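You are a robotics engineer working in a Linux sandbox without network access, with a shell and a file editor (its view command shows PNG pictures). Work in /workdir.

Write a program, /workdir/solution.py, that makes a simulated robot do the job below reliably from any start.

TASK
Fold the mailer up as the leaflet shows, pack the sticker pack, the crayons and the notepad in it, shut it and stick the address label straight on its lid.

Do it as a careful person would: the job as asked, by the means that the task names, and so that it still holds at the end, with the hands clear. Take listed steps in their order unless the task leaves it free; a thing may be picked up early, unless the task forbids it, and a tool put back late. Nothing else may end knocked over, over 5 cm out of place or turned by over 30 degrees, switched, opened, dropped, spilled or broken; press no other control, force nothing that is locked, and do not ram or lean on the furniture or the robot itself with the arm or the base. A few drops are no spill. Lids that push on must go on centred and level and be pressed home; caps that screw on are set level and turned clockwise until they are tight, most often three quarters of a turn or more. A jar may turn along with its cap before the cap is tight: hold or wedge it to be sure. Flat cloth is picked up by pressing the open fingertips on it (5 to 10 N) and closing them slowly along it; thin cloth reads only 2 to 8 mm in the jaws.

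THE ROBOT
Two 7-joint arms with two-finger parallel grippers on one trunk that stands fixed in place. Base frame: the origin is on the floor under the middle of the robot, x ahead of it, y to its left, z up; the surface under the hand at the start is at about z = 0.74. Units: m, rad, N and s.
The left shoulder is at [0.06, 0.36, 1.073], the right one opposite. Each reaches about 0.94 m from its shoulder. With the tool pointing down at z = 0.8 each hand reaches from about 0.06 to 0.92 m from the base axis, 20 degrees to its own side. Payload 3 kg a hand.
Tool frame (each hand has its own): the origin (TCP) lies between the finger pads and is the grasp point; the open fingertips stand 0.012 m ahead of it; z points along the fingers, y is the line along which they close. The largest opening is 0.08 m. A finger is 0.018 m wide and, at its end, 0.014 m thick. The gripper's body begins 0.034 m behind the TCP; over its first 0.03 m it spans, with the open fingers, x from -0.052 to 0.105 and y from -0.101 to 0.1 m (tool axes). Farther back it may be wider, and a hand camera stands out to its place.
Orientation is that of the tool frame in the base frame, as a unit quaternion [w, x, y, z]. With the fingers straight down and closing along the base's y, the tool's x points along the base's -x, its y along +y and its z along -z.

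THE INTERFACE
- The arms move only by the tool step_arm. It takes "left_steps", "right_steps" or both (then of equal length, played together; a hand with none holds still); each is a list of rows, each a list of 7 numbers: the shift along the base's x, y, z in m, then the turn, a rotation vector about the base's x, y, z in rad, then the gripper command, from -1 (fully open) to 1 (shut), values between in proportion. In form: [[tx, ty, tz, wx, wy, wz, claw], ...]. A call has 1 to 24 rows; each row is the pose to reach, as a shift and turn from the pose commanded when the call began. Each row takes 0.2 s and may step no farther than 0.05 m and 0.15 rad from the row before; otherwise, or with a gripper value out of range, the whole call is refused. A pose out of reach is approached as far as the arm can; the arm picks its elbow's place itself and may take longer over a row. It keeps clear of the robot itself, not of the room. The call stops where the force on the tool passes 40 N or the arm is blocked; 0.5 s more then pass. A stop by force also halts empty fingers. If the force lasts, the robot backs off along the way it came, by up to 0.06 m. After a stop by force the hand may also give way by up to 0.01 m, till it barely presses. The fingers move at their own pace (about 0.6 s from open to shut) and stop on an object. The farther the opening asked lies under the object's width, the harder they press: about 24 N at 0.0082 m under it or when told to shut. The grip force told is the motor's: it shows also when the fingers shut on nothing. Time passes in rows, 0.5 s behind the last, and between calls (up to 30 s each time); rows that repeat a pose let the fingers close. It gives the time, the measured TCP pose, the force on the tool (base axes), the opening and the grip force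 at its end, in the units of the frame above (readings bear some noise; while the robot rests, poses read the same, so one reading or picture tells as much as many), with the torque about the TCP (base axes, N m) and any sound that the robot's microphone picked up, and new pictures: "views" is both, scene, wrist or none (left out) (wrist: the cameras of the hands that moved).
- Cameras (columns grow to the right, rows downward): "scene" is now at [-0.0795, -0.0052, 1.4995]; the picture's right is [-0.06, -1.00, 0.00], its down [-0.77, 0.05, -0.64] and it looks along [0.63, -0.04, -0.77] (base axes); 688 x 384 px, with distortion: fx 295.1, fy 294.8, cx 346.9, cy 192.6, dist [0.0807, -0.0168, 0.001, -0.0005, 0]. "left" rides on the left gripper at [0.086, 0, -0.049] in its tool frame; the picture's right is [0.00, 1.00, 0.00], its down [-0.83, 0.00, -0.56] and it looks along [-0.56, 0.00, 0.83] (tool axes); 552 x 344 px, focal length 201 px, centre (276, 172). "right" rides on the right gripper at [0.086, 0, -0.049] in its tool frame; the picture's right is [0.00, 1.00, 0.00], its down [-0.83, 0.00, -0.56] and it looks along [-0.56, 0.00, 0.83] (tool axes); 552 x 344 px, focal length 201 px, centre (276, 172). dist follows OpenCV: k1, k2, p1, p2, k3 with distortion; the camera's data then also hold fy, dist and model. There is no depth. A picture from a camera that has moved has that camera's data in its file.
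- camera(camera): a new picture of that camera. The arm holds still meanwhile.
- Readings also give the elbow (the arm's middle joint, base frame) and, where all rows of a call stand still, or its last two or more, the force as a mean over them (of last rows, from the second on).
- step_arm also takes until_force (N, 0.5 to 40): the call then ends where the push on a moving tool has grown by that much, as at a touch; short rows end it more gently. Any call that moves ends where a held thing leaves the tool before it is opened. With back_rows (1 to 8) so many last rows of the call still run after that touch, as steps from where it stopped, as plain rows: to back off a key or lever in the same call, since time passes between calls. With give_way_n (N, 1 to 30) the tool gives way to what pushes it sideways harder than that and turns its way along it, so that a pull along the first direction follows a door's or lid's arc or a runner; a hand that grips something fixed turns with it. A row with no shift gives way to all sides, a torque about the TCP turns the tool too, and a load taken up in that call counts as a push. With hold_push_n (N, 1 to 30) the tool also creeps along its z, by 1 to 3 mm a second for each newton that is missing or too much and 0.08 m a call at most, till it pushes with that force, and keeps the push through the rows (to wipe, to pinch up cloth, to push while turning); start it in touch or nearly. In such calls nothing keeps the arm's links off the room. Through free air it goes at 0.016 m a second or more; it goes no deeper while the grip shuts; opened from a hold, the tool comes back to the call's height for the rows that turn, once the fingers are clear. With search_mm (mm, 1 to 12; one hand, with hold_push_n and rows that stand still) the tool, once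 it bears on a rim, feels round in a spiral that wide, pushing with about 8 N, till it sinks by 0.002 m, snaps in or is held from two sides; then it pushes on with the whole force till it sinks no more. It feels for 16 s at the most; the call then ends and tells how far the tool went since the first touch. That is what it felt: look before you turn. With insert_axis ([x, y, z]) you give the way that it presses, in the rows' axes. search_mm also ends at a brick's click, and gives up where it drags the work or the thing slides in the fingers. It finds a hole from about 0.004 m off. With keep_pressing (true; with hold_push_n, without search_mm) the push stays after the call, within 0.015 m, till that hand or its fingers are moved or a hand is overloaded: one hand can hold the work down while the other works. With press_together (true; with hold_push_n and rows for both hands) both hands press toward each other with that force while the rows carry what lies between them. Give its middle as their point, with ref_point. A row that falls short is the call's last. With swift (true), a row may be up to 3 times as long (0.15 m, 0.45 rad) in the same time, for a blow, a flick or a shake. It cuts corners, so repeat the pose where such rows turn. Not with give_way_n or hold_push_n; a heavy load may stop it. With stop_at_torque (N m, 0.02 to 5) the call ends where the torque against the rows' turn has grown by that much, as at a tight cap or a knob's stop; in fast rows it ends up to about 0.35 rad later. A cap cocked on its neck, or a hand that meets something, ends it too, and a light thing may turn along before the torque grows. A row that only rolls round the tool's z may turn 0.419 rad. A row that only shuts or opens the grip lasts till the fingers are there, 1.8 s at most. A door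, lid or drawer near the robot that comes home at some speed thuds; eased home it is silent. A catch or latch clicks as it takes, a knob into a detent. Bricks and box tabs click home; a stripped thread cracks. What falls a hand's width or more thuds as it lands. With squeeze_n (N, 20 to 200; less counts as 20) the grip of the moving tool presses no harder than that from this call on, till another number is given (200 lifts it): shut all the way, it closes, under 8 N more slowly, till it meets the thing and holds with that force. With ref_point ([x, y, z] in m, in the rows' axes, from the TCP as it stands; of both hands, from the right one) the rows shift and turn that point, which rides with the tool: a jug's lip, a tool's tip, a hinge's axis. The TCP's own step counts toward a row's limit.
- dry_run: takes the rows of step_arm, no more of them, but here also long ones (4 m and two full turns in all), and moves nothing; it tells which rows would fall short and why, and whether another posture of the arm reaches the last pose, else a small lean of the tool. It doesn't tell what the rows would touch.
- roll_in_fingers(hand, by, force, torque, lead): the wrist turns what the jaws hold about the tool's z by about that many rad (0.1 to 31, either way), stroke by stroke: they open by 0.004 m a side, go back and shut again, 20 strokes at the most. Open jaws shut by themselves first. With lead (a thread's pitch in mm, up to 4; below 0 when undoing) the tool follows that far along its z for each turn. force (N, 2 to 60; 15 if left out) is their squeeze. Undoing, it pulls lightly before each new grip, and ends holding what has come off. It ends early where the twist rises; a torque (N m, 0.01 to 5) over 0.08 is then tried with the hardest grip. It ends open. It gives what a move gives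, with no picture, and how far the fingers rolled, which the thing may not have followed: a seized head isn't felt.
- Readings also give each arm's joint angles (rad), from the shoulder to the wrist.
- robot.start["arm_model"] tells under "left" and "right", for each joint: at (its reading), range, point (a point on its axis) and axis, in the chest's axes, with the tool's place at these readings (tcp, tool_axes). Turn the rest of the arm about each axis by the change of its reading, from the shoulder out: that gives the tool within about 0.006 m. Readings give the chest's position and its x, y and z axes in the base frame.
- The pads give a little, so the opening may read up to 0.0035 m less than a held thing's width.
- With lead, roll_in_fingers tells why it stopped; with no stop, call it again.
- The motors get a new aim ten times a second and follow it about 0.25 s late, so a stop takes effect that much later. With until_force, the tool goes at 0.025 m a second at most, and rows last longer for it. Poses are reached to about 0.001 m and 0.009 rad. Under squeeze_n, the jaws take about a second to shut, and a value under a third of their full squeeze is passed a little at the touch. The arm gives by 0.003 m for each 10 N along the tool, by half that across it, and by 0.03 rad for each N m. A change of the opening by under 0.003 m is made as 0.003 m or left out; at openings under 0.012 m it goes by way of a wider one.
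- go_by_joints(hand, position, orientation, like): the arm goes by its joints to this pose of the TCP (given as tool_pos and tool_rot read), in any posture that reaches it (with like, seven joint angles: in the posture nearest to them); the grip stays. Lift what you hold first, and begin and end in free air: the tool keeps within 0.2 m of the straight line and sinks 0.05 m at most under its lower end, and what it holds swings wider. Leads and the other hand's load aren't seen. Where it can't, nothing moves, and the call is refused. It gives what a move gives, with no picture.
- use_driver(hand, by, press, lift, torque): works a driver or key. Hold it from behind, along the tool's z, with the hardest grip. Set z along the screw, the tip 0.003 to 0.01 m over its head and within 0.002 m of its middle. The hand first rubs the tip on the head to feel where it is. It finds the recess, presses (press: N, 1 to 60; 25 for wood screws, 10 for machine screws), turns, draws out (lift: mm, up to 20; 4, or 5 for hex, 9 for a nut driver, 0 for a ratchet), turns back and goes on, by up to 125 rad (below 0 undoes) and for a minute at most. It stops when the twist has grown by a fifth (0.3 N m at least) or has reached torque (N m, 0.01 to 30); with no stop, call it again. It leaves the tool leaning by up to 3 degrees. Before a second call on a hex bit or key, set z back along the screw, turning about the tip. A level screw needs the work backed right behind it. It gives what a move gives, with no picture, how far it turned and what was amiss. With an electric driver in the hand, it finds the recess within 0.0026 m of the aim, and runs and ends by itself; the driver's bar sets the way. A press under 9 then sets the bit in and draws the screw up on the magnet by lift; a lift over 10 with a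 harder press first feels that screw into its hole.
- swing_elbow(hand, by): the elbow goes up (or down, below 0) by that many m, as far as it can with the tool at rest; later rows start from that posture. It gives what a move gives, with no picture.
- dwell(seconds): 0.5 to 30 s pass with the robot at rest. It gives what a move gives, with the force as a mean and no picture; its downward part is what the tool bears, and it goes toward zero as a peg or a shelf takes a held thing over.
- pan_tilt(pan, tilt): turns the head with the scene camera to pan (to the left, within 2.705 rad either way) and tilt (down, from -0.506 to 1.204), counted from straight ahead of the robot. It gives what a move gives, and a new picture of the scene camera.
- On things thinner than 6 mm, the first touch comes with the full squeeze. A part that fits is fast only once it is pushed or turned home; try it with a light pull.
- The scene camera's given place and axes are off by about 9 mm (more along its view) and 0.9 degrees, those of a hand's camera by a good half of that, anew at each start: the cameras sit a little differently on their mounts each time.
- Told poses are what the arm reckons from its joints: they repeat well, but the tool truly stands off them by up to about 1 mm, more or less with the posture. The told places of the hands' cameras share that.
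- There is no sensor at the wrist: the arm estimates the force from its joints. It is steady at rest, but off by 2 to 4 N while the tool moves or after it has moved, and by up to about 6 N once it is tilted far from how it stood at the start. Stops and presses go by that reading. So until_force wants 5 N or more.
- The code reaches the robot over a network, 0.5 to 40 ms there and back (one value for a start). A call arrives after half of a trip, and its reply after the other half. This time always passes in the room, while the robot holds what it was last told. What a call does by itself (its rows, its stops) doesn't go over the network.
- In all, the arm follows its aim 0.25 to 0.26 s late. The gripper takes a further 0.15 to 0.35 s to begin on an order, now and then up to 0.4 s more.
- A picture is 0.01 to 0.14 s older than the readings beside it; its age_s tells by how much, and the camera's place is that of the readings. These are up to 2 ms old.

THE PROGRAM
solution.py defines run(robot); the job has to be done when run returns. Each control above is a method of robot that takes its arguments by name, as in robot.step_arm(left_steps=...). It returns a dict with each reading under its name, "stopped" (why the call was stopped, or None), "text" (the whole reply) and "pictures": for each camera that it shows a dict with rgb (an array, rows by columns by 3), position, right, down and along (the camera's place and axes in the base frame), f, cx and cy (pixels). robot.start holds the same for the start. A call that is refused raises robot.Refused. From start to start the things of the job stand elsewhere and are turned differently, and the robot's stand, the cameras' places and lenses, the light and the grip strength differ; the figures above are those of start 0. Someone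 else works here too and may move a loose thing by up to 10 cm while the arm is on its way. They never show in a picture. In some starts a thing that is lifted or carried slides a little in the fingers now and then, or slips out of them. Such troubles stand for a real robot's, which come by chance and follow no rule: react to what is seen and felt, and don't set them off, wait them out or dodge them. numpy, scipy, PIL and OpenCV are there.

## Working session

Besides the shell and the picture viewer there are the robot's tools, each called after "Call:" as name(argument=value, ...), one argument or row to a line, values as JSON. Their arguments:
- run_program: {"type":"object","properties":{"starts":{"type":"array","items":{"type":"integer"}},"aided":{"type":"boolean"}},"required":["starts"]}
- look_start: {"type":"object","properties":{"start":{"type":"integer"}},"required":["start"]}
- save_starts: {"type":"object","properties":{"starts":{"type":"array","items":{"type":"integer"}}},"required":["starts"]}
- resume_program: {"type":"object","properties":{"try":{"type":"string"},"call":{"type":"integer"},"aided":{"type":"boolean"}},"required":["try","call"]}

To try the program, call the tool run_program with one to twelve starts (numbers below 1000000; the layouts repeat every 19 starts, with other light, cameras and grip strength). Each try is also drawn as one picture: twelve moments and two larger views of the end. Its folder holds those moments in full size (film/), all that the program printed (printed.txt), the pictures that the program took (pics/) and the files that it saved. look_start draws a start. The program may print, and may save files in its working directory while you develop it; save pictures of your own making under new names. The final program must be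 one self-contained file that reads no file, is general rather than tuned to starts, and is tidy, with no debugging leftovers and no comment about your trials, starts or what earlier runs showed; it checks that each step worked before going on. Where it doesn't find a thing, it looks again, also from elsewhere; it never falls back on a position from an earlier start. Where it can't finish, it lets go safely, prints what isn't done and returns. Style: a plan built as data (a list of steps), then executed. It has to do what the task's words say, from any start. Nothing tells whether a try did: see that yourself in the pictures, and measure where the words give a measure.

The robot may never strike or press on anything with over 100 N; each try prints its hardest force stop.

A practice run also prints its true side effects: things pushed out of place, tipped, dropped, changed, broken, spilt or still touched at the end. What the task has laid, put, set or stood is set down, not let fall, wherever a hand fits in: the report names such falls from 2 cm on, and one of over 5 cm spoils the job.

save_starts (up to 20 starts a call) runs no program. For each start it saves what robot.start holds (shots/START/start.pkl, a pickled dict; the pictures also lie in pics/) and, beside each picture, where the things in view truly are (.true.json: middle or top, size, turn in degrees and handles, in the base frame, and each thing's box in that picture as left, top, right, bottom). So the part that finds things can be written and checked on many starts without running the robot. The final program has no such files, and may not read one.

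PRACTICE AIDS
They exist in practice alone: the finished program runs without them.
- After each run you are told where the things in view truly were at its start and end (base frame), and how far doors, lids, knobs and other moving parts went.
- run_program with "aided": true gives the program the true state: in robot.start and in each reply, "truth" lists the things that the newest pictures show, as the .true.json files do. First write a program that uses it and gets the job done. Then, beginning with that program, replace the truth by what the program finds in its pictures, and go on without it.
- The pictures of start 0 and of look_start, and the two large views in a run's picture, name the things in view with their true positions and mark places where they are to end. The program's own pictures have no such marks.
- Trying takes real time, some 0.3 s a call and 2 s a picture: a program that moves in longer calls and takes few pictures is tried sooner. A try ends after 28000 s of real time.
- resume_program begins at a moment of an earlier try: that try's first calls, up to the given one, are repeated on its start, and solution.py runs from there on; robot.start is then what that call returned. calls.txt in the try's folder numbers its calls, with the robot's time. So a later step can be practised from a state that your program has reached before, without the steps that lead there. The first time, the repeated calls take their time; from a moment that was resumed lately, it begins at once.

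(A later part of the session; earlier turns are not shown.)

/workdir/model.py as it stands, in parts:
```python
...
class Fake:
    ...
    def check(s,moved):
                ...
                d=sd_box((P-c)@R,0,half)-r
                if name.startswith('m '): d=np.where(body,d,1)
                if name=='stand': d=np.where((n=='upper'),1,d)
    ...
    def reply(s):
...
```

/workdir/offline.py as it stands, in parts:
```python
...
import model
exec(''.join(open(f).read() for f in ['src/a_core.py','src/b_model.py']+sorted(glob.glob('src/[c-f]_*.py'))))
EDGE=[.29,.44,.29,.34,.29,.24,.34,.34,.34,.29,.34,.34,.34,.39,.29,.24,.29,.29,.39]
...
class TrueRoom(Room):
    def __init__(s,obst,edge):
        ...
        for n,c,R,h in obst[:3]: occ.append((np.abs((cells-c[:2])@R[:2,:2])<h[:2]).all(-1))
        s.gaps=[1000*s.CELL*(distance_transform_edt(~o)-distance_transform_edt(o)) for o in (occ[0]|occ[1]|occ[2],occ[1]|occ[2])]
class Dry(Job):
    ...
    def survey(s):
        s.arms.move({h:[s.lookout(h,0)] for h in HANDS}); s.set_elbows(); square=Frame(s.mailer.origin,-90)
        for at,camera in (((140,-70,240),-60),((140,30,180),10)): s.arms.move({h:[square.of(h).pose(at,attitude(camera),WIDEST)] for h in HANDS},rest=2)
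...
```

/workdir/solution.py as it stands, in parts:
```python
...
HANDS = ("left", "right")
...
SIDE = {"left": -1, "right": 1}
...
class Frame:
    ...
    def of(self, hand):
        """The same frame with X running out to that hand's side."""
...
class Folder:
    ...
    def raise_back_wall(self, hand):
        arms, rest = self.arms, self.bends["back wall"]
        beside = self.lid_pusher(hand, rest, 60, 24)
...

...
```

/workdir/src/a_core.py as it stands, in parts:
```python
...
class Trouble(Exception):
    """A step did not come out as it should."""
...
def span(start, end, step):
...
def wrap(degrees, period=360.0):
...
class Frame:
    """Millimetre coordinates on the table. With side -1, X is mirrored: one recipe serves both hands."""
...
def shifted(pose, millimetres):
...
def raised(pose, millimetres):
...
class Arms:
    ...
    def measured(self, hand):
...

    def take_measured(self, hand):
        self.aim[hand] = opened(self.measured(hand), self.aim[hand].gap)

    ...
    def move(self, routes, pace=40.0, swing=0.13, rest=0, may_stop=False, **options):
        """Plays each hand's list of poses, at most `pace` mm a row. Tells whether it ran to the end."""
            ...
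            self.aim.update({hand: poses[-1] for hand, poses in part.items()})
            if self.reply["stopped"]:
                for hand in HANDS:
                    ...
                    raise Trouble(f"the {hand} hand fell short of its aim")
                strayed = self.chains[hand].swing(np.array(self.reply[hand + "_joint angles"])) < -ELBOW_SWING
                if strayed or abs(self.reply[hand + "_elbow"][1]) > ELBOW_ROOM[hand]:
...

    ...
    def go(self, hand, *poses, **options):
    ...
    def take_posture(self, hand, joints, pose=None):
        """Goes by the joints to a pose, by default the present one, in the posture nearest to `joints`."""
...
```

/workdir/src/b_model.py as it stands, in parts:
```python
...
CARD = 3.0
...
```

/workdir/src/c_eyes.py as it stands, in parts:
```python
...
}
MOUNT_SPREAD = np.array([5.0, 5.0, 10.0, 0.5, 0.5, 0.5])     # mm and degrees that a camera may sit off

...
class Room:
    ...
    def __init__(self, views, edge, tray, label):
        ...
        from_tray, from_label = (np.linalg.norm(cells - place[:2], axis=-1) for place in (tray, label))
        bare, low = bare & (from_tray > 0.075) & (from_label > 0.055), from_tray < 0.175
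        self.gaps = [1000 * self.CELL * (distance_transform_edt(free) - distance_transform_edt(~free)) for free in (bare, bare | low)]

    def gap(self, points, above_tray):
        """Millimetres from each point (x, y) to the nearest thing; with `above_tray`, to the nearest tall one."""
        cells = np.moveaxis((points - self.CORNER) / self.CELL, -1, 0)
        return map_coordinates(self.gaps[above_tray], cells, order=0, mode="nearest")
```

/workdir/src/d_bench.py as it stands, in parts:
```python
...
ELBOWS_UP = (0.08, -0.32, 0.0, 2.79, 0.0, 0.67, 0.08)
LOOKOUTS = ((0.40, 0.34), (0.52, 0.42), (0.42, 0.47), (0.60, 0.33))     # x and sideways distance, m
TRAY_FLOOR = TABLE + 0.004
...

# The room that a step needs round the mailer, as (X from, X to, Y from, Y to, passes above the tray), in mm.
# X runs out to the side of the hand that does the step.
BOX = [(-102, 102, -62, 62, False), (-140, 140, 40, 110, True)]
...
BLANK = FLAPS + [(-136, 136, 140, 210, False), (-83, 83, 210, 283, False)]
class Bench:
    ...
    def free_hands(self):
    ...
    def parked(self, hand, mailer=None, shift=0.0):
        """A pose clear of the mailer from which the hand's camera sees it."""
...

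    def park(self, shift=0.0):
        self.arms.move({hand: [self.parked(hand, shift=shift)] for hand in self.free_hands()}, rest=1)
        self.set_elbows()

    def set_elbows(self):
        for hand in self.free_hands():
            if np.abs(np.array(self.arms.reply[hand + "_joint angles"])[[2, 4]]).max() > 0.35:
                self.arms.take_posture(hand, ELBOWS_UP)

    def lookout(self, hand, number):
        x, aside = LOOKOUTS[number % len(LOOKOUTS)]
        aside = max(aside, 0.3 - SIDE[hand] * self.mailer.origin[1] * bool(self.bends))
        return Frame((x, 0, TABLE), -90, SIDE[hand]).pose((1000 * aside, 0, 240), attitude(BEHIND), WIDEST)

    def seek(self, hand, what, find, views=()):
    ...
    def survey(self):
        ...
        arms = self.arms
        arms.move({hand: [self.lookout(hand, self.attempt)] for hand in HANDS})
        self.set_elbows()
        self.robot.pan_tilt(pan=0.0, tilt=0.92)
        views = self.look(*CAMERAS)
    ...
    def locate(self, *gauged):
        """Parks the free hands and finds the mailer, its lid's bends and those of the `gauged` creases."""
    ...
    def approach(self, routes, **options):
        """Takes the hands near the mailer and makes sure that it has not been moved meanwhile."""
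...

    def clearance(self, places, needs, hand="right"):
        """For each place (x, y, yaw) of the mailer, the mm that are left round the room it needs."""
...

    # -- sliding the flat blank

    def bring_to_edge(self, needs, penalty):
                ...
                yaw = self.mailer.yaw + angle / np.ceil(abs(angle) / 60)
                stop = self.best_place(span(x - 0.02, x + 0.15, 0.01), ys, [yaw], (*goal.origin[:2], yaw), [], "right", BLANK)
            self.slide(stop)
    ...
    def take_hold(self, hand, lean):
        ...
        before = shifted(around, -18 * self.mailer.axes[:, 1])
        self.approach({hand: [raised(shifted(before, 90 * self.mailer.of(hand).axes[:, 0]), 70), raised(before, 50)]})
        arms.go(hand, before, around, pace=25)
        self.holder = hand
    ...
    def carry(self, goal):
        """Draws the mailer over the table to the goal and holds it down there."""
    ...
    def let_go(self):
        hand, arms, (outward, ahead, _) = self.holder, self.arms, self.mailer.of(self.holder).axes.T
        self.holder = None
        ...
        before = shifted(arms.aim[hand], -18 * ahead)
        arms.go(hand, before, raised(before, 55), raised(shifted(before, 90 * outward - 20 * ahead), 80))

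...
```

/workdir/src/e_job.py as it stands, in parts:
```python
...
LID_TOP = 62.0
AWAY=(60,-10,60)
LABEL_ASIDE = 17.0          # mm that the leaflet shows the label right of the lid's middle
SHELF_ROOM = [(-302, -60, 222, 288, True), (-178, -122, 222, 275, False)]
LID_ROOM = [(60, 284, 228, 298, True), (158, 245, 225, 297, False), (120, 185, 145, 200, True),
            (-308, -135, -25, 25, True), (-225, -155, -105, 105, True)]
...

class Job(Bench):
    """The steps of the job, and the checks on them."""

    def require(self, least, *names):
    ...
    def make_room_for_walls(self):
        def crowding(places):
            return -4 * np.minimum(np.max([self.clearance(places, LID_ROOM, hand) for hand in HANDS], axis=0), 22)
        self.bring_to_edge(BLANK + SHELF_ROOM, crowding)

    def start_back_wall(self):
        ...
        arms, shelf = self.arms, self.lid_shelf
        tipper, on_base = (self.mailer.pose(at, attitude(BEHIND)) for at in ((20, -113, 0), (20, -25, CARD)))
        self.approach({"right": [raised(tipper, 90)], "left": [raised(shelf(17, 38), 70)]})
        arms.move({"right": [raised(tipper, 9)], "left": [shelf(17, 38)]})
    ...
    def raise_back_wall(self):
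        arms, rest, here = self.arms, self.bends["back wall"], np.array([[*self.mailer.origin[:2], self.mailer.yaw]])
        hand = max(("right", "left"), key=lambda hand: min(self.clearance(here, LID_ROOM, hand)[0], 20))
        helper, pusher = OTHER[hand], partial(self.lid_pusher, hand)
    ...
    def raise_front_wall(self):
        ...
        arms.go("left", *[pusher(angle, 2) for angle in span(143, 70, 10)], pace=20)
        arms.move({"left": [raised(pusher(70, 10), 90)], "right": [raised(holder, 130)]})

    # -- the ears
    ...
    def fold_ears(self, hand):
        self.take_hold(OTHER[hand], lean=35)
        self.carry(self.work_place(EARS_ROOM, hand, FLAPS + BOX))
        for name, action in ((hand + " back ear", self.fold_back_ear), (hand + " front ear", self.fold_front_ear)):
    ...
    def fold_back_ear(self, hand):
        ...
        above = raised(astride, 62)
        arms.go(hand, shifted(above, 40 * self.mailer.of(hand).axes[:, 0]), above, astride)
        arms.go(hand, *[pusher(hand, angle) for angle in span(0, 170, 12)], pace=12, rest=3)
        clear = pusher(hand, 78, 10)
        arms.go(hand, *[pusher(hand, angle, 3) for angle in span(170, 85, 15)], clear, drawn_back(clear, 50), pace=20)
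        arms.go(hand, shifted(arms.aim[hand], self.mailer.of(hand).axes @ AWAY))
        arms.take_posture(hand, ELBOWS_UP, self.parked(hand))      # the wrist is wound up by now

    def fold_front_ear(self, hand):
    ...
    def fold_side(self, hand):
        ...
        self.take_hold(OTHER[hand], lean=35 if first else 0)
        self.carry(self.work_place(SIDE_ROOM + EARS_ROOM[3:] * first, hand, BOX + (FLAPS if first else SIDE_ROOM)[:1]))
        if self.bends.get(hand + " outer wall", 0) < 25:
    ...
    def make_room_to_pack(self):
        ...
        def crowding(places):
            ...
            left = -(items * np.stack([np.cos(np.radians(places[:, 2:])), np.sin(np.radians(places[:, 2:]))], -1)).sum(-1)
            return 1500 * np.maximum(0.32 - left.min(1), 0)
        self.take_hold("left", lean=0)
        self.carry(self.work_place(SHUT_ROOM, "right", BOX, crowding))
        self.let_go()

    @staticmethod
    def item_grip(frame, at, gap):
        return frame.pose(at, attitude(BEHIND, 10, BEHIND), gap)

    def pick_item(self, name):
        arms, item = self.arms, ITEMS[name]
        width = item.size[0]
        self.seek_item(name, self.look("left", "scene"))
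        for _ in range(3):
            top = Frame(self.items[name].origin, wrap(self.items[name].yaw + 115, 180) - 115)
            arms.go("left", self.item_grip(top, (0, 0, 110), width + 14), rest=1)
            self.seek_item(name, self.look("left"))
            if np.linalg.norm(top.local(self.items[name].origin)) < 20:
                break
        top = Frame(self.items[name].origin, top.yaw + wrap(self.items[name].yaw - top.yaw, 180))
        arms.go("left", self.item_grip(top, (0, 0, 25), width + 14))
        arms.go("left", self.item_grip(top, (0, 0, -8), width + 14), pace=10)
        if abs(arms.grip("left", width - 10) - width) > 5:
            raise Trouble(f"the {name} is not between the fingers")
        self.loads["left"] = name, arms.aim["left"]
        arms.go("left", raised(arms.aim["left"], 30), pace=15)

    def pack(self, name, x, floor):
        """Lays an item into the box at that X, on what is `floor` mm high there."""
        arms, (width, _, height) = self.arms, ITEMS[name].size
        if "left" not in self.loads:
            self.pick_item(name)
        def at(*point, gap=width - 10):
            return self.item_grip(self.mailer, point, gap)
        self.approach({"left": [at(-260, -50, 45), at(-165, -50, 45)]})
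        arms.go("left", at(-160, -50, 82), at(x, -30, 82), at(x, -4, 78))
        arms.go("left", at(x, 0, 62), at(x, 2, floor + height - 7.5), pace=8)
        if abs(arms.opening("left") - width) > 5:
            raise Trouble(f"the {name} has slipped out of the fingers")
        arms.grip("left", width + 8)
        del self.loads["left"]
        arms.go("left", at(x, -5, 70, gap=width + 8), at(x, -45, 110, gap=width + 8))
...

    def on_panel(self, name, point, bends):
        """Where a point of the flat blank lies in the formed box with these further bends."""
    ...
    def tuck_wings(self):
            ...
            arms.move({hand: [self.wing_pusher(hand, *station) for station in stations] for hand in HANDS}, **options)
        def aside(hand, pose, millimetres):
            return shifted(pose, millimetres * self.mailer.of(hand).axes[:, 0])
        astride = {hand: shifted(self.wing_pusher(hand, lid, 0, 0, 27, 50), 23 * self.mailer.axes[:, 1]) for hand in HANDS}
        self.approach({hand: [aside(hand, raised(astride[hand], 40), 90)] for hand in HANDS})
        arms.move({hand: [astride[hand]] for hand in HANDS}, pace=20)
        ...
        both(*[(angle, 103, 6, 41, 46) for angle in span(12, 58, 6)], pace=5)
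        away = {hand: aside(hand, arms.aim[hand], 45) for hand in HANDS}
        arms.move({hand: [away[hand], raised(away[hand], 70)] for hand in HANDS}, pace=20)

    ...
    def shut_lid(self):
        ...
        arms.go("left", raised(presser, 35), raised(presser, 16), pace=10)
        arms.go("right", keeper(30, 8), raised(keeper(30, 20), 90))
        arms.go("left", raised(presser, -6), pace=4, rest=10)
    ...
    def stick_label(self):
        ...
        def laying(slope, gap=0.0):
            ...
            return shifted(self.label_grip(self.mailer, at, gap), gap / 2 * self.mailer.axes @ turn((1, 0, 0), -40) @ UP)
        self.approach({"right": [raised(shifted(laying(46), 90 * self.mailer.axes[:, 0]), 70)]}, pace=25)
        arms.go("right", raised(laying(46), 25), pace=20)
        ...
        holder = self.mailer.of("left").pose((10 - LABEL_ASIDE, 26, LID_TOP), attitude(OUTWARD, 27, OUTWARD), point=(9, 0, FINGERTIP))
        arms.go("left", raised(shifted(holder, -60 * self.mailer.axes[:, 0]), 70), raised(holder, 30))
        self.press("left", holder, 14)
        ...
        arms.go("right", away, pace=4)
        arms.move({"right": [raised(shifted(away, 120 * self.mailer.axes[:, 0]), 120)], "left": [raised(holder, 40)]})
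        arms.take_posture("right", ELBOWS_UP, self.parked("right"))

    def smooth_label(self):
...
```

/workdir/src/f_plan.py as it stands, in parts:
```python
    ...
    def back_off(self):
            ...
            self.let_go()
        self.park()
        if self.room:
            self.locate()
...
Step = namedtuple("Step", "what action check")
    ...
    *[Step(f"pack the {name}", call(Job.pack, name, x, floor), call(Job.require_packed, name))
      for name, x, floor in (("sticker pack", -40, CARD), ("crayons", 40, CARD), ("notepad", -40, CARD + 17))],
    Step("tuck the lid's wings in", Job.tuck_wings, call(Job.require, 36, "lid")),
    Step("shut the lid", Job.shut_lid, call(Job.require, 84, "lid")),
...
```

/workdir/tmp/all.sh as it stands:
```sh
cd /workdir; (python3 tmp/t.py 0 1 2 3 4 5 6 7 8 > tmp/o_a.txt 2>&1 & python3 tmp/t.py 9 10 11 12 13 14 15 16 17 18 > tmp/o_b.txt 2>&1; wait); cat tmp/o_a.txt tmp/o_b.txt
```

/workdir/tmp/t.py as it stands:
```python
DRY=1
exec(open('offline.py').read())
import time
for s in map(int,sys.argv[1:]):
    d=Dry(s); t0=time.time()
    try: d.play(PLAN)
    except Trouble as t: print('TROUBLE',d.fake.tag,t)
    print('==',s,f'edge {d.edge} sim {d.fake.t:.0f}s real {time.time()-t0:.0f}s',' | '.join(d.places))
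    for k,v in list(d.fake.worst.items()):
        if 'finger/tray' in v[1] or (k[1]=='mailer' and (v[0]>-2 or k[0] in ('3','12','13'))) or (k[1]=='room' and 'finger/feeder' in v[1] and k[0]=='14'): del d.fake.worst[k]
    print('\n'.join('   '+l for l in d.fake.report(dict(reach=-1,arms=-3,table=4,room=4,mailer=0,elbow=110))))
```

```bash
cd /workdir && python3 - <<'E'
p='src/d_bench.py'; s=open(p).read()
a=s.index("    def clearance("); b=s.index("    # -- sliding the flat blank")
s=s[:a]+'''    @staticmethod
    def spots(places, hand, points):
        """For each place (x, y, yaw) of the mailer, where points (X, Y) of a hand's frame lie on the table."""
        spots = np.array([SIDE[hand] * x + 1j * y for x, y in points]) / 1000
        spots = places[:, :1] + 1j * places[:, 1:2] + np.exp(1j * np.radians(places[:, 2:])) * spots
        return np.stack([spots.real, spots.imag], -1)

    def clearance(self, places, needs, hand="right"):
        """For each place of the mailer, the mm that are left round the room it needs."""
        gaps = [np.full(len(places), np.inf)]
        for x0, x1, y0, y1, above_tray in needs:
            border = [(x, y) for x in span(x0, x1, 20) for y in span(y0, y1, 20) if x in (x0, x1) or y in (y0, y1)]
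            gaps.append(self.room.gap(self.spots(places, hand, border), above_tray).min(1))
        return np.min(gaps, axis=0)

    def cramp(self, places, hand):
        """For each place of the mailer, the mm by which that hand's wrist would come too near its shoulder."""
        wrists = self.spots(places, hand, [(190, -110)])[:, 0]
        return np.maximum(320 - 1000 * np.linalg.norm(wrists - self.arms.chains[hand].points[1, :2], axis=1), 0)

    def best_place(self, xs, ys, yaws, liked, needs, hand, body, penalty):
        """The frame near `liked` that has room for the step, and for the mailer's `body` on the way there."""
        places = np.stack(np.meshgrid(xs, ys, yaws), -1).reshape(-1, 3)
        here = np.array([*self.mailer.origin[:2], np.mean(yaws) + wrap(self.mailer.yaw - np.mean(yaws))])
        on_way = np.min([self.clearance(here + (places - here) * share, body, hand) for share in (0.25, 0.5, 0.75)], axis=0)
        room = np.minimum(self.clearance(places, body + needs, hand), 22) + np.minimum(on_way, 8)
        x, y, yaw = places[np.argmin((((places - liked) / (0.018, 0.036, 5.0)) ** 2).sum(1) - 4 * room + penalty(places))]
        return Frame((x, y, TABLE), yaw)

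    def work_place(self, needs, hand, body, crowding=lambda places: 0):
        def penalty(places):
            return sum(self.cramp(places, each) ** 2 for each in HANDS) / 12 + crowding(places)
        xs = span(max(0.36, self.edge + 0.075), 0.58, 0.01)
        return self.best_place(xs, span(-0.26, 0.16, 0.01), span(-115, -65, 5), (0.47, 0.0, -90), needs, hand, body, penalty)

'''+s[b:]
s=s.replace('(*goal.origin[:2], yaw), [], "right", BLANK)','(*goal.origin[:2], yaw), [], "right", BLANK, lambda places: 0)')
open(p,'w').write(s)
p='src/e_job.py'; s=open(p).read()
s=s.replace("""            return -4 * np.minimum(np.max([self.clearance(places, LID_ROOM, hand) for hand in HANDS], axis=0), 22)
""","""            room = np.max([self.clearance(places, LID_ROOM, hand) for hand in HANDS], axis=0)
            return self.cramp(places, "left") ** 2 / 12 - 4 * np.minimum(room, 22)
""")
s=s.replace("self.mailer.of(hand).axes @ AWAY","self.mailer.of(hand).axes @ (60, -10, 60)").replace("AWAY=(60,-10,60)\n","")
open(p,'w').write(s)
E
sed -i "s/if 'finger\/tray' in v\[1\]/if 'finger\/tray' in v[1] or ('cap\/m tuck' in v[1] and v[0]>-10)/" tmp/t.py; bash tmp/all.sh
```

```text
== 0 edge 0.29 sim 605s real 16s 0.38,-0.08,0 | 0.46,-0.03,5 | 0.44,-0.03,10 | 0.46,-0.02,5 | 0.47,0.00,0 | 0.46,-0.16,5
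   4>take_hold: reach -36 (l j1)
   4>carry: reach -32 (l j1)
   5>let_go: reach -8 (l j1)
   5>locate: reach -50 (l j5)
== 1 edge 0.44 sim 557s real 14s 0.53,-0.04,0 | 0.52,0.00,0 | 0.52,0.00,0 | 0.52,0.00,0 | 0.52,0.00,0 | 0.52,0.00,0
   13>locate: reach -59 (l j5), arms -5 (bar/bar)
== 2 edge 0.29 sim 604s real 16s 0.38,-0.06,0 | 0.43,0.00,-15 | 0.48,-0.02,-20 | 0.45,0.01,20 | 0.47,0.01,-5 | 0.46,-0.02,0
   3: room 0 (r slab/feeder)
   5>fold_back_ear: arms -9 (cap/cap), room -11 (l slab/leaflet)
== 3 edge 0.34 sim 632s real 16s 0.43,-0.03,58 | 0.43,-0.04,0 | 0.45,0.00,-5 | 0.47,0.00,0 | 0.47,0.00,0 | 0.47,0.00,0 | 0.47,0.00,0
   7>locate: reach -65 (r j5)
== 4 edge 0.29 sim 602s real 15s 0.38,-0.07,0 | 0.47,0.00,0 | 0.46,-0.01,5 | 0.47,0.00,0 | 0.47,0.00,0 | 0.46,-0.10,0

== 5 edge 0.24 sim 633s real 15s 0.33,-0.11,0 | 0.38,-0.06,25 | 0.39,-0.10,25 | 0.41,-0.08,20 | 0.48,-0.06,-10 | 0.44,-0.26,5
   1: reach -2 (r j2)
   4>take_hold: reach -32 (l j1)
   4>carry: reach -64 (l j1)
   5>let_go: reach -73 (l j1)
   5>locate: reach -52 (l j5)
   5>fold_back_ear: arms -7 (bar/cap)
   10: room -14 (l slab/feeder)
   12: room -11 (r cam/feeder)
   13: room -9 (r j7/leaflet)
== 6 edge 0.34 sim 583s real 14s 0.43,-0.09,0 | 0.47,0.00,0 | 0.47,0.00,0 | 0.47,0.00,0 | 0.47,0.00,0 | 0.48,-0.05,-5
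   10>pick_item: room -15 (l slab/leaflet)
== 7 edge 0.34 sim 613s real 15s 0.43,-0.15,0 | 0.42,-0.05,20 | 0.42,-0.06,25 | 0.42,-0.06,20 | 0.47,0.00,0 | 0.49,-0.14,0
   4>fold_back_ear: room 4 (r cam/feeder)
   5>fold_back_ear: arms -4 (cap/cap)
== 8 edge 0.34 sim 597s real 15s 0.43,-0.08,0 | 0.42,-0.07,15 | 0.50,-0.12,-5 | 0.46,-0.08,10 | 0.47,0.00,0 | 0.47,-0.07,0
   4>fold_front_ear: arms -12 (cap/bar)
== 9 edge 0.29 sim 583s real 15s 0.38,-0.08,0 | 0.44,0.00,0 | 0.47,-0.05,-5 | 0.47,-0.03,5 | 0.47,0.00,0 | 0.46,-0.01,0
   5>fold_back_ear: room 0 (l cam/tray)
== 10 edge 0.34 sim 573s real 15s 0.43,-0.09,0 | 0.46,-0.09,5 | 0.47,-0.14,5 | 0.47,-0.10,10 | 0.47,0.00,0 | 0.48,-0.11,0

== 11 edge 0.34 sim 579s real 15s 0.43,-0.05,0 | 0.47,0.00,0 | 0.46,-0.02,0 | 0.47,0.00,0 | 0.47,0.00,0 | 0.49,-0.08,-5

== 12 edge 0.34 sim 595s real 15s 0.43,-0.09,0 | 0.45,-0.08,10 | 0.47,-0.13,5 | 0.45,-0.09,15 | 0.47,0.00,0 | 0.48,-0.08,0
   4>fold_front_ear: arms -6 (cap/bar)
== 13 edge 0.39 sim 579s real 14s 0.48,-0.07,0 | 0.47,-0.03,0 | 0.47,-0.10,5 | 0.47,-0.03,5 | 0.47,0.00,0 | 0.48,-0.11,0

== 14 edge 0.29 sim 605s real 14s 0.38,-0.08,0 | 0.48,-0.04,-25 | 0.49,-0.04,-20 | 0.49,-0.10,-15 | 0.46,0.00,0 | 0.46,-0.06,5
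   4>fold_back_ear: room 1 (r slab/feeder)
   5>take_hold: reach -10 (r j1)
   5>carry: reach -2 (r j1)
   5>fold_back_ear: room -20 (l slab/leaflet)
   6>raise_side: room 1 (l slab/tray)
   6>square_back_wall: room -17 (l l7/leaflet)
== 15 edge 0.24 sim 700s real 17s 0.33,-0.15,0 | 0.41,-0.06,20 | 0.40,-0.11,25 | 0.43,-0.07,20 | 0.47,0.00,0 | 0.39,-0.26,20
   1: reach -26 (r j4)
   3: arms -49 (slab/cap)
   4>fold_front_ear: arms -11 (cap/bar)
   5>fold_back_ear: arms -4 (bar/cap)
   12: reach -13 (l j6)
   13: arms -20 (j7/upper)
== 16 edge 0.29 sim 608s real 15s 0.38,-0.13,0 | 0.52,-0.10,-25 | 0.50,-0.09,-10 | 0.41,-0.11,20 | 0.47,-0.01,0 | 0.45,-0.12,10

== 17 edge 0.29 sim 591s real 14s 0.38,-0.07,0 | 0.47,-0.03,5 | 0.44,-0.02,10 | 0.46,0.00,5 | 0.47,0.00,0 | 0.46,-0.07,0

== 18 edge 0.39 sim 563s real 13s 0.48,-0.05,0 | 0.47,-0.04,0 | 0.47,-0.11,5 | 0.47,-0.06,5 | 0.47,0.00,0 | 0.47,-0.08,0
```

```bash
cd /workdir && python3 - <<'E'
p='src/d_bench.py'; s=open(p).read()
a=s.index("    def park(self"); b=s.index("    def lookout(")
s=s[:a]+'''    def park(self, shift=0.0):
        self.retire({hand: self.parked(hand, shift=shift) for hand in self.free_hands()})

    def retire(self, poses):
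        """Takes hands that are clear of everything to these poses, with the elbows up and the wrists unwound."""
        arms = self.arms
        for hand, pose in poses.items():
            if arms.wound_up(hand):
                arms.take_posture(hand, ELBOWS_UP, pose)
        arms.move({hand: [pose] for hand, pose in poses.items()}, rest=1)
        for hand in filter(arms.wound_up, poses):
            arms.take_posture(hand, ELBOWS_UP)

'''+s[b:]
s=s.replace("""        arms.move({hand: [self.lookout(hand, self.attempt)] for hand in HANDS})
        self.set_elbows()
""","""        self.retire({hand: self.lookout(hand, self.attempt) for hand in HANDS})
""")
s=s.replace("""        self.approach({hand: [raised(shifted(before, 90 * self.mailer.of(hand).axes[:, 0]), 70), raised(before, 50)]})
""","""        arms.take_posture(hand, HOLD_POSTURE, raised(shifted(before, self.mailer.of(hand).axes @ HW), 80))
        self.approach({hand: [raised(before, 50)]})
""")
s=s.replace("raised(before, 55), raised(shifted(before, 90 * outward - 20 * ahead), 80))","raised(before, 55), raised(shifted(before, self.mailer.of(hand).axes @ HW), 80))")
s=s.replace("hand, arms, (outward, ahead, _) = self.holder, self.arms, self.mailer.of(self.holder).axes.T","hand, arms, ahead = self.holder, self.arms, self.mailer.axes[:, 1]")
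s=s.replace("LOOKOUTS =","HOLD_POSTURE = (0.8, 0.2, -0.1, 2.7, 1.0, 0.5, -1.9)\nHW=(20,-15,0)\nLOOKOUTS =")
s=s.replace("""    def work_place(self, needs, hand, body, crowding=lambda places: 0):
        def penalty(places):
            return sum(self.cramp(places, each) ** 2 for each in HANDS) / 12 + crowding(places)
""","""    def work_place(self, needs, hand, body, hands=HANDS, crowding=lambda places: 0):
        def penalty(places):
            return sum(self.cramp(places, each) ** 2 for each in hands) / 12 + crowding(places)
""")
s=s.replace("for x0, x1, y0, y1, above_tray in needs:","for x0, x1, y0, y1, level in needs:").replace("border), above_tray)","border), level)")
s=s.replace("# The room that a step needs round the mailer, as (X from, X to, Y from, Y to, passes above the tray), in mm.","# The room that a step needs round the mailer, as (X from, X to, Y from, Y to, what it passes above), in mm.")
s=s.replace(", False)",", LOW)").replace(", True)",", OVER_TRAY)")
s=s.replace("(-140, 140, 40, 110, OVER_TRAY)]","(-140, 140, 40, 110, OVER_TRAY), (-90, 90, 110, 135, OVER_FEEDER)]")
s=s.replace("    def clearance(self","    def place(self):\n        return np.array([[*self.mailer.origin[:2], self.mailer.yaw]])\n\n    def clearance(self")
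open(p,'w').write(s)

p='src/a_core.py'; s=open(p).read()
s=s.replace('''    def take_measured(self''','''    def wound_up(self, hand):
        """Whether the upper arm or the forearm is rolled far from its rest."""
        return np.abs(np.array(self.reply[hand + "_joint angles"])[[2, 4]]).max() > 0.35

    def take_measured(self''')
open(p,'w').write(s)

p='src/c_eyes.py'; s=open(p).read()
s=s.replace("""        bare, low = bare & (from_tray > 0.075) & (from_label > 0.055), from_tray < 0.175
        self.gaps = [1000 * self.CELL * (distance_transform_edt(free) - distance_transform_edt(~free)) for free in (bare, bare | low)]

    def gap(self, points, above_tray):
        \"\"\"Millimetres from each point (x, y) to the nearest thing; with `above_tray`, to the nearest tall one.\"\"\"
        cells = np.moveaxis((points - self.CORNER) / self.CELL, -1, 0)
        return map_coordinates(self.gaps[above_tray], cells, order=0, mode="nearest")""","""        frees = np.logical_or.accumulate([bare & (from_tray > 0.075) & (from_label > 0.055), from_tray < 0.175, from_label < 0.14])
        self.gaps = [1000 * self.CELL * (distance_transform_edt(free) - distance_transform_edt(~free)) for free in frees]

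    def gap(self, points, level):
        \"\"\"Millimetres from each point (x, y) to the nearest thing that reaches up to that level.\"\"\"
        cells = np.moveaxis((points - self.CORNER) / self.CELL, -1, 0)
        return map_coordinates(self.gaps[level], cells, order=0, mode="nearest")""")
s=s.replace("MOUNT_SPREAD =","LOW, OVER_TRAY, OVER_FEEDER = range(3)\nMOUNT_SPREAD =")
open(p,'w').write(s)

p='src/e_job.py'; s=open(p).read()
a=s.index("SHELF_ROOM ="); b=s.index("\n\nclass Job")
s=s[:a]+'''SHELF_ROOM = [(-302, -60, 222, 288, OVER_TRAY), (-178, -122, 222, 275, LOW)]
LID_ROOM = [(60, 284, 228, 298, OVER_TRAY), (158, 245, 225, 297, LOW), (120, 185, 145, 200, OVER_TRAY),
            (-308, -135, -25, 25, OVER_TRAY), (-225, -155, -105, 105, OVER_TRAY)]
HOLD_ROOM = [(-268, -90, -170, 45, OVER_TRAY), (-236, -180, -90, -35, LOW)]
EARS_ROOM = [(200, 268, -30, 100, LOW), (150, 305, -120, 100, OVER_TRAY), (100, 180, 100, 168, OVER_TRAY), (180, 290, 100, 170, OVER_FEEDER)]
SIDE_ROOM = [(100, 222, -60, 60, LOW), (200, 308, -75, -5, LOW), (200, 348, -78, 0, OVER_TRAY), (180, 240, -165, -78, OVER_TRAY),
             (40, 330, 60, 195, OVER_FEEDER)]
SHUT_ROOM = [(-300, 300, -85, -30, OVER_TRAY), (-35, 35, 60, 200, LOW), (-50, 50, 200, 260, OVER_FEEDER)]
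'''+s[b:]
s=s.replace("arms, rest, here = self.arms, self.bends[\"back wall\"], np.array([[*self.mailer.origin[:2], self.mailer.yaw]])","arms, rest = self.arms, self.bends[\"back wall\"]").replace("self.clearance(here, LID_ROOM","self.clearance(self.place(), LID_ROOM")
s=s.replace("self.work_place(EARS_ROOM, hand","self.work_place(EARS_ROOM + HOLD_ROOM, hand").replace("EARS_ROOM[3:] * first","HOLD_ROOM * first")
s=s.replace("for at in ((20, -113, 0), (20, -25, CARD))","for at in ((-25, -113, 0), (0, -25, CARD))")
s=s.replace("return self.cramp(places, \"left\") ** 2 / 12 - 4","return self.cramp(places, \"left\") ** 2 / 60 - 4")
s=s.replace("np.maximum(0.32 - left.min(1), 0)","np.maximum(0.28 - left.min(1), 0)")
s=s.replace("""self.carry(self.work_place(SHUT_ROOM, "right", BOX, crowding))""","""self.carry(self.work_place([(-160, 160, -35, 35, OVER_TRAY)], "right", BOX, ["left"], crowding))""")
s=s.replace("""    def on_panel(self""","""    def make_room_to_shut(self):
        if self.clearance(self.place(), SHUT_ROOM) < 12 or any(self.cramp(self.place(), hand) > 20 for hand in HANDS):
            self.take_hold("left", lean=0)
            self.carry(self.work_place(SHUT_ROOM, "right", BOX))
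            self.let_go()
            self.locate()

    def on_panel(self""")
s=s.replace("""        arms.take_posture(hand, ELBOWS_UP, self.parked(hand))      # the wrist is wound up by now
""","""        self.park()
""")
s=s.replace("""        arms.take_posture("right", ELBOWS_UP, self.parked("right"))
""","""        self.retire({"right": self.parked("right")})
""")
open(p,'w').write(s)
p='src/f_plan.py'; s=open(p).read()
s=s.replace('(("sticker pack", -40, CARD), ("crayons", 40, CARD), ("notepad", -40, CARD + 17))','(("sticker pack", 40, CARD), ("crayons", -40, CARD), ("notepad", 40, CARD + 17))')
s=s.replace('''    Step("tuck the lid''','''    Step("stand the box clear for shutting", Job.make_room_to_shut, None),
    Step("tuck the lid''')
open(p,'w').write(s)
p='offline.py'; s=open(p).read()
s=s.replace("occ[1]|occ[2])]","occ[1]|occ[2],occ[2])]").replace("s.arms.move({h:[s.lookout(h,0)] for h in HANDS}); s.set_elbows();","s.retire({h:s.lookout(h,0) for h in HANDS});")
open(p,'w').write(s)
p='tmp/t.py'; s=open(p).read()
s=s.replace("k[0] in ('3','12','13')","k[0] in ('3','13','14')").replace("k[0]=='14'","k[0]=='15'")
s=s.replace("d=Dry(s); t0=time.time()","""d=Dry(s); t0=time.time()
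    def g(_f=d.fake.go_by_joints,d=d,**k):
        t=d.fake.tag; d.fake.tag=t+'>J'; r=_f(**k); d.fake.tag=t; return r
    d.fake.go_by_joints=g""")
s=s.replace("        if 'finger/tray'","        if k[0].endswith('>J') and k[1] in('mailer','room','arms','table'): d.fake.worst[k]=(v[0]-20,v[1]); continue\n        if 'finger/tray'")
open(p,'w').write(s)
p='model.py'; s=open(p).read()
s=s.replace("if name.startswith('m '): d=np.where(body,d,1)","if name.startswith('m ') and not s.tag.endswith('>J'): d=np.where(body,d,1)")
open(p,'w').write(s)
E
bash tmp/all.sh
```

```text
== 0 edge 0.29 sim 588s real 15s 0.38,-0.07,0 | 0.46,-0.03,5 | 0.44,-0.03,10 | 0.46,-0.02,5 | 0.47,0.00,0 | 0.47,-0.10,-5 | 0.44,0.00,0
   2>locate>J: arms -27 (slab/slab)
   4>take_hold>J: mailer -3 (l slab/m left lid wing)
   14>locate>J: arms -10 (box/slab)
== 1 edge 0.44 sim 563s real 13s 0.53,-0.04,0 | 0.52,0.00,0 | 0.52,0.00,0 | 0.52,0.00,0 | 0.52,0.00,0 | 0.52,0.00,0
   2>locate>J: arms -4 (slab/slab)
   14>locate>J: arms -45 (slab/slab)
== 2 edge 0.29 sim 600s real 14s 0.38,-0.02,0 | 0.43,0.00,-15 | 0.49,-0.01,-15 | 0.45,0.01,20 | 0.47,0.01,-5 | 0.47,0.00,0 | 0.44,0.00,0
   2>locate>J: arms -30 (slab/slab)
   4>take_hold>J: mailer -4 (l slab/m left lid wing)
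   5>fold_back_ear: arms -13 (bar/cap), room -3 (l slab/leaflet)
   7>take_hold>J: mailer -10 (l slab/m left lid wing)
   14>locate>J: arms -10 (box/slab)
== 3 edge 0.34 sim 601s real 14s 0.43,-0.03,58 | 0.43,-0.04,0 | 0.45,0.00,-5 | 0.47,0.00,0 | 0.47,0.00,0 | 0.47,0.00,0 | 0.47,0.00,0
   2>locate>J: arms -18 (slab/slab)
   14>locate>J: arms -7 (box/slab)
== 4 edge 0.29 sim 592s real 15s 0.38,-0.06,0 | 0.47,0.00,0 | 0.46,-0.01,5 | 0.47,0.00,0 | 0.47,0.00,0 | 0.47,-0.06,0 | 0.44,0.00,0
   2>locate>J: arms -28 (slab/slab)
   4>take_hold>J: mailer -3 (l slab/m left lid wing)
   14>locate>J: arms -10 (box/slab)
== 5 edge 0.24 sim 621s real 14s 0.33,-0.11,0 | 0.38,-0.06,25 | 0.39,-0.10,25 | 0.41,-0.08,20 | 0.48,-0.05,-10 | 0.47,-0.14,0 | 0.40,-0.05,20
   1: reach -12 (r j1)
   2>locate>J: arms -31 (slab/slab)
   4>take_hold>J: mailer -18 (l finger/m left lid wing)
   4>fold_front_ear: arms -9 (cap/bar)
   5>locate>J: mailer -19 (l finger/m tuck flap)
   5>fold_back_ear: arms -8 (bar/cap)
   5>fold_back_ear>J: mailer -10 (l finger/m left lid wing)
   7>take_hold>J: mailer -10 (l slab/m left lid wing)
   12>locate>J: mailer -18 (l slab/m left lid wing)
   14>locate>J: arms -30 (slab/slab)
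== 6 edge 0.34 sim 585s real 13s 0.43,-0.09,0 | 0.47,0.00,0 | 0.47,0.00,0 | 0.47,0.00,0 | 0.47,0.00,0 | 0.47,-0.03,0
   2>locate>J: arms -17 (slab/slab)
   10>pick_item: room -15 (l slab/leaflet)
   14>locate>J: arms -9 (box/slab)
== 7 edge 0.34 sim 628s real 14s 0.43,-0.15,0 | 0.42,-0.05,20 | 0.42,-0.06,25 | 0.42,-0.06,20 | 0.47,0.00,0 | 0.46,-0.08,-5 | 0.47,0.00,0
   2>locate>J: arms -14 (slab/slab)
   4>fold_back_ear: room 4 (r cam/feeder)
   5>locate>J: mailer -4 (l slab/m left lid wing)
   5>fold_back_ear: arms -4 (cap/cap)
   7>take_hold>J: mailer -11 (l slab/m left lid wing)
   14>locate>J: arms -7 (box/slab)
== 8 edge 0.34 sim 593s real 13s 0.43,-0.08,0 | 0.42,-0.07,15 | 0.50,-0.12,-5 | 0.46,-0.08,10 | 0.47,0.00,0 | 0.47,-0.04,0
   2>locate>J: arms -19 (slab/slab)
   7>take_hold>J: mailer -2 (l slab/m left lid wing)
   14>locate>J: arms -9 (box/slab)
== 9 edge 0.29 sim 597s real 15s 0.38,-0.07,0 | 0.44,0.00,0 | 0.47,-0.05,-5 | 0.47,-0.03,5 | 0.47,0.00,0 | 0.47,0.00,0 | 0.44,0.00,0
   2>locate>J: arms -27 (slab/slab)
   4>take_hold>J: mailer -3 (l slab/m left lid wing)
   5>fold_back_ear: room 0 (l cam/tray)
   14>locate>J: arms -10 (box/slab)
== 10 edge 0.34 sim 573s real 14s 0.43,-0.09,0 | 0.46,-0.09,5 | 0.47,-0.14,5 | 0.47,-0.10,10 | 0.47,0.00,0 | 0.47,-0.07,0
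   2>locate>J: arms -17 (slab/slab)
   7>take_hold>J: mailer -1 (l slab/m left lid wing)
   14>locate>J: arms -7 (box/slab)
== 11 edge 0.34 sim 570s real 13s 0.43,-0.05,0 | 0.47,0.00,0 | 0.46,-0.02,0 | 0.47,0.00,0 | 0.47,0.00,0 | 0.47,-0.04,-5
   2>locate>J: arms -18 (slab/slab)
   14>locate>J: arms -45 (slab/slab)
== 12 edge 0.34 sim 590s real 14s 0.43,-0.09,0 | 0.45,-0.08,10 | 0.47,-0.13,5 | 0.45,-0.09,15 | 0.47,0.00,0 | 0.47,-0.04,0
   2>locate>J: arms -17 (slab/slab)
   7>take_hold>J: mailer -5 (l slab/m left lid wing)
   14>locate>J: arms -9 (box/slab)
== 13 edge 0.39 sim 585s real 13s 0.48,-0.07,0 | 0.47,-0.03,0 | 0.47,-0.10,5 | 0.47,-0.03,5 | 0.47,0.00,0 | 0.47,-0.06,-5
   2>locate>J: arms -3 (slab/slab)
   14>locate>J: arms -5 (box/slab)
== 14 edge 0.29 sim 604s real 14s 0.38,-0.07,0 | 0.51,-0.03,-25 | 0.48,-0.05,-15 | 0.37,-0.04,25 | 0.47,0.00,0 | 0.47,-0.02,0 | 0.44,0.00,0
   2>locate>J: arms -27 (slab/slab)
   4>take_hold>J: mailer -3 (l slab/m left lid wing)
   6>raise_side: reach -23 (l j4)
   7>take_hold>J: mailer -17 (l finger/m left lid wing)
   14>locate>J: arms -10 (box/slab)
== 15 edge 0.24 sim 642s real 14s 0.33,-0.09,0 | 0.40,-0.06,20 | 0.40,-0.11,25 | 0.43,-0.07,20 | 0.46,0.00,0 | 0.47,-0.07,0 | 0.40,-0.04,25
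   2>locate>J: arms -37 (slab/slab)
   4>take_hold>J: mailer -15 (l finger/m left lid wing)
   5>locate>J: mailer -5 (l slab/m left lid wing)
   5>fold_back_ear: arms -5 (bar/cap)
   5>fold_back_ear>J: mailer -7 (l finger/m left lid wing)
   7>take_hold>J: mailer -9 (l slab/m left lid wing)
   12>locate>J: mailer -16 (l slab/m left lid wing)
   14>locate>J: arms -48 (j7/bar)
== 16 edge 0.29 sim 608s real 14s 0.38,-0.13,0 | 0.52,-0.10,-25 | 0.54,-0.08,0 | 0.41,-0.11,20 | 0.47,-0.01,0 | 0.47,-0.08,5 | 0.44,-0.01,0
   2>locate>J: arms -26 (slab/slab)
   4>take_hold>J: mailer -1 (l finger/m left lid wing)
   7>take_hold>J: mailer -11 (l slab/m tuck flap)
   14>locate>J: arms -9 (box/slab)
== 17 edge 0.29 sim 600s real 14s 0.38,-0.07,0 | 0.47,-0.03,5 | 0.44,-0.02,10 | 0.46,0.00,5 | 0.47,0.00,0 | 0.47,-0.04,0 | 0.44,0.00,0
   2>locate>J: arms -27 (slab/slab)
   4>take_hold>J: mailer -3 (l slab/m left lid wing)
   14>locate>J: arms -10 (box/slab)
== 18 edge 0.39 sim 579s real 13s 0.48,-0.05,0 | 0.47,-0.04,0 | 0.47,-0.11,5 | 0.47,-0.06,5 | 0.47,0.00,0 | 0.47,-0.04,0
   14>locate>J: arms -9 (box/slab)
```

```bash
cd /workdir && python3 - <<'E'
p='src/d_bench.py'; s=open(p).read()
s=s.replace("""        for hand, pose in poses.items():
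            if arms.wound_up(hand):
                arms.take_posture(hand, ELBOWS_UP, pose)
""","""        for hand in filter(arms.wound_up, poses):
            arms.take_posture(hand, ELBOWS_UP, shifted(poses[hand], (0, -50 * SIDE[hand], 50)))
""")
s=s.replace("""        arms.take_posture(hand, HOLD_POSTURE,""","""        arms.go(hand, self.parked(hand, shift=50))
        arms.take_posture(hand, HOLD_POSTURE,""")
s=s.replace("HW=(20,-15,0)\n","").replace("@ HW), 80)","@ (35, -25, 0)), 80)")
s=s.replace("""        wrists = self.spots(places, hand, [(190, -110)])[:, 0]
        return np.maximum(320 - 1000 * np.linalg.norm(wrists - self.arms.chains[hand].points[1, :2], axis=1), 0)""","""        wrists = self.spots(places, hand, [(190, -110), (300, 0)]) - self.arms.chains[hand].points[1, :2]
        return np.maximum((320, 280) - 1000 * np.linalg.norm(wrists, axis=-1), 0).max(1)""")
s=s.replace("""    def park(self, shift""","""    def aside(self, hand, pose, outward, up=0.0):
        return shifted(pose, self.mailer.of(hand).axes @ (outward, 0, up))

    def park(self, shift""")
open(p,'w').write(s)
p='src/e_job.py'; s=open(p).read()
s=s.replace("""self.approach({"right": [raised(tipper, 90)], "left": [raised(shelf(17, 38), 70)]})""","""self.approach({"right": [raised(on_base, 140), raised(tipper, 90)], "left": [raised(shelf(17, 38), 70)]})""")
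s=s.replace("""        arms.move({"left": [raised(pusher(70, 10), 90)], "right": [raised(holder, 130)]})
""","""        clear = {"left": raised(pusher(70, 10), 90), "right": raised(holder, 130)}
        arms.move({hand: [pose, self.aside(hand, pose, 70, 20)] for hand, pose in clear.items()})
""")
s=s.replace("""        def aside(hand, pose, millimetres):
            return shifted(pose, millimetres * self.mailer.of(hand).axes[:, 0])
""","")
s=s.replace("aside(hand, raised(astride[hand], 40), 90)","self.aside(hand, astride[hand], 90, 40)")
s=s.replace("""        away = {hand: aside(hand, arms.aim[hand], 45) for hand in HANDS}
        arms.move({hand: [away[hand], raised(away[hand], 70)] for hand in HANDS}, pace=20)""","""        arms.move({hand: [self.aside(hand, arms.aim[hand], 45, up) for up in (0, 70)] for hand in HANDS}, pace=20)""")
s=s.replace("""arms.go("right", keeper(30, 8), raised(keeper(30, 20), 90))""","""arms.go("right", keeper(30, 8), raised(keeper(30, 20), 60), self.aside("right", keeper(30, 20), 160, 100))""")
s=s.replace("shifted(above, 40 * self.mailer.of(hand).axes[:, 0]), above","self.aside(hand, above, 40), above")
s=s.replace("arms.go(hand, shifted(arms.aim[hand], self.mailer.of(hand).axes @ (60, -10, 60)))","arms.go(hand, shifted(arms.aim[hand], self.mailer.of(hand).axes @ (70, -20, 60)))")
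s=s.replace("for angle in span(0, 170, 12)], pace=12, rest=3)","for angle in span(0, 170, 12)], pace=12, rest=3, may_stop=True)")
s=s.replace("""raised(shifted(laying(46), 90 * self.mailer.axes[:, 0]), 70)""","""self.aside("right", laying(46), 90, 70)""")
s=s.replace("""raised(shifted(holder, -60 * self.mailer.axes[:, 0]), 70)""","""self.aside("left", holder, 60, 70)""")
s=s.replace("""raised(shifted(away, 120 * self.mailer.axes[:, 0]), 120)""","""self.aside("right", away, 120, 120)""")
open(p,'w').write(s)
p='src/a_core.py'; s=open(p).read()
a=s.index("""            if self.reply["stopped"]:"""); b=s.index("""                strayed =""")
s=s[:a]+'''            short = any(np.linalg.norm(self.measured(hand).place - self.aim[hand].place) > 0.02 for hand in part)
            if self.reply["stopped"] or short:
                for hand in HANDS:
                    self.take_measured(hand)
                if may_stop:
                    return False
                raise Trouble("a move was stopped: " + (self.reply["stopped"] or "it fell short"))
            for hand in part:
'''+s[b:]
open(p,'w').write(s)
E
bash tmp/all.sh
```

```text
== 0 edge 0.29 sim 597s real 16s 0.38,-0.07,0 | 0.46,-0.03,5 | 0.44,-0.03,10 | 0.46,-0.02,5 | 0.47,0.00,0 | 0.47,-0.10,-5 | 0.44,0.00,0

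== 1 edge 0.44 sim 571s real 14s 0.53,-0.04,0 | 0.52,0.00,0 | 0.52,0.00,0 | 0.52,0.00,0 | 0.52,0.00,0 | 0.52,0.00,0

== 2 edge 0.29 sim 606s real 16s 0.38,-0.02,0 | 0.43,0.00,-15 | 0.49,-0.01,-15 | 0.45,0.01,20 | 0.47,0.01,-5 | 0.47,0.00,0 | 0.44,0.00,0
   5>fold_back_ear: arms -12 (bar/cap), room -3 (l slab/leaflet)
== 3 edge 0.34 sim 610s real 14s 0.43,-0.03,58 | 0.43,-0.04,0 | 0.45,0.00,-5 | 0.47,0.00,0 | 0.47,0.00,0 | 0.47,0.00,0 | 0.47,0.00,0

== 4 edge 0.29 sim 604s real 13s 0.38,-0.06,0 | 0.47,0.00,0 | 0.46,-0.01,5 | 0.47,0.00,0 | 0.47,0.00,0 | 0.47,-0.06,0 | 0.44,0.00,0

== 5 edge 0.24 sim 623s real 14s 0.33,-0.11,0 | 0.40,-0.07,20 | 0.39,-0.10,25 | 0.41,-0.08,20 | 0.48,-0.05,-10 | 0.47,-0.14,0 | 0.40,-0.06,20
   4>fold_front_ear: arms -5 (cap/bar)
   5>locate>J: mailer -5 (l finger/m tuck flap)
   5>fold_back_ear: arms -8 (bar/cap)
   5>fold_back_ear>J: mailer -7 (l finger/m left lid wing)
   12>locate>J: mailer -5 (l slab/m left lid wing)
   13: reach -64 (l j6)
== 6 edge 0.34 sim 594s real 13s 0.43,-0.09,0 | 0.47,0.00,0 | 0.47,0.00,0 | 0.47,0.00,0 | 0.47,0.00,0 | 0.47,-0.03,0
   10>pick_item: room -15 (l slab/leaflet)
== 7 edge 0.34 sim 637s real 16s 0.43,-0.15,0 | 0.42,-0.05,20 | 0.42,-0.08,25 | 0.42,-0.06,20 | 0.47,0.00,0 | 0.46,-0.08,-5 | 0.47,0.00,0
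   4>fold_back_ear: room 4 (r cam/feeder)
   5>fold_back_ear: arms -8 (bar/cap)
== 8 edge 0.34 sim 601s real 14s 0.43,-0.08,0 | 0.42,-0.07,15 | 0.50,-0.12,-5 | 0.46,-0.08,10 | 0.47,0.00,0 | 0.47,-0.04,0

== 9 edge 0.29 sim 606s real 16s 0.38,-0.07,0 | 0.44,0.00,0 | 0.47,-0.05,-5 | 0.47,-0.03,5 | 0.47,0.00,0 | 0.47,0.00,0 | 0.44,0.00,0
   5>fold_back_ear: room 0 (l cam/tray)
== 10 edge 0.34 sim 582s real 14s 0.43,-0.09,0 | 0.46,-0.09,5 | 0.47,-0.14,5 | 0.47,-0.10,10 | 0.47,0.00,0 | 0.47,-0.07,0

== 11 edge 0.34 sim 578s real 15s 0.43,-0.05,0 | 0.47,0.00,0 | 0.46,-0.02,0 | 0.47,0.00,0 | 0.47,0.00,0 | 0.47,-0.04,-5

== 12 edge 0.34 sim 599s real 13s 0.43,-0.09,0 | 0.45,-0.08,10 | 0.47,-0.13,5 | 0.45,-0.09,15 | 0.47,0.00,0 | 0.47,-0.04,0

== 13 edge 0.39 sim 592s real 12s 0.48,-0.07,0 | 0.47,-0.03,0 | 0.47,-0.10,5 | 0.47,-0.03,5 | 0.47,0.00,0 | 0.47,-0.06,-5

== 14 edge 0.29 sim 605s real 14s 0.38,-0.07,0 | 0.51,-0.03,-25 | 0.48,-0.05,-15 | 0.41,-0.06,10 | 0.47,0.00,0 | 0.47,-0.02,0 | 0.44,0.00,0

== 15 edge 0.24 sim 639s real 15s 0.33,-0.09,0 | 0.40,-0.06,20 | 0.40,-0.11,25 | 0.43,-0.07,20 | 0.46,0.00,0 | 0.47,-0.07,0 | 0.40,-0.06,20
   5>locate>J: mailer -2 (l slab/m tuck flap)
   5>fold_back_ear: arms -5 (bar/cap)
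   5>fold_back_ear>J: mailer -6 (l finger/m left lid wing)
   12>locate>J: mailer -4 (l slab/m left lid wing)
   13: reach -64 (l j6)
== 16 edge 0.29 sim 614s real 16s 0.38,-0.13,0 | 0.52,-0.10,-25 | 0.54,-0.08,0 | 0.41,-0.11,20 | 0.47,-0.01,0 | 0.47,-0.08,5 | 0.44,-0.01,0

== 17 edge 0.29 sim 612s real 15s 0.38,-0.07,0 | 0.47,-0.03,5 | 0.44,-0.02,10 | 0.46,0.00,5 | 0.47,0.00,0 | 0.47,-0.04,0 | 0.44,0.00,0

== 18 edge 0.39 sim 586s real 12s 0.48,-0.05,0 | 0.47,-0.04,0 | 0.47,-0.11,5 | 0.47,-0.06,5 | 0.47,0.00,0 | 0.47,-0.04,0
```

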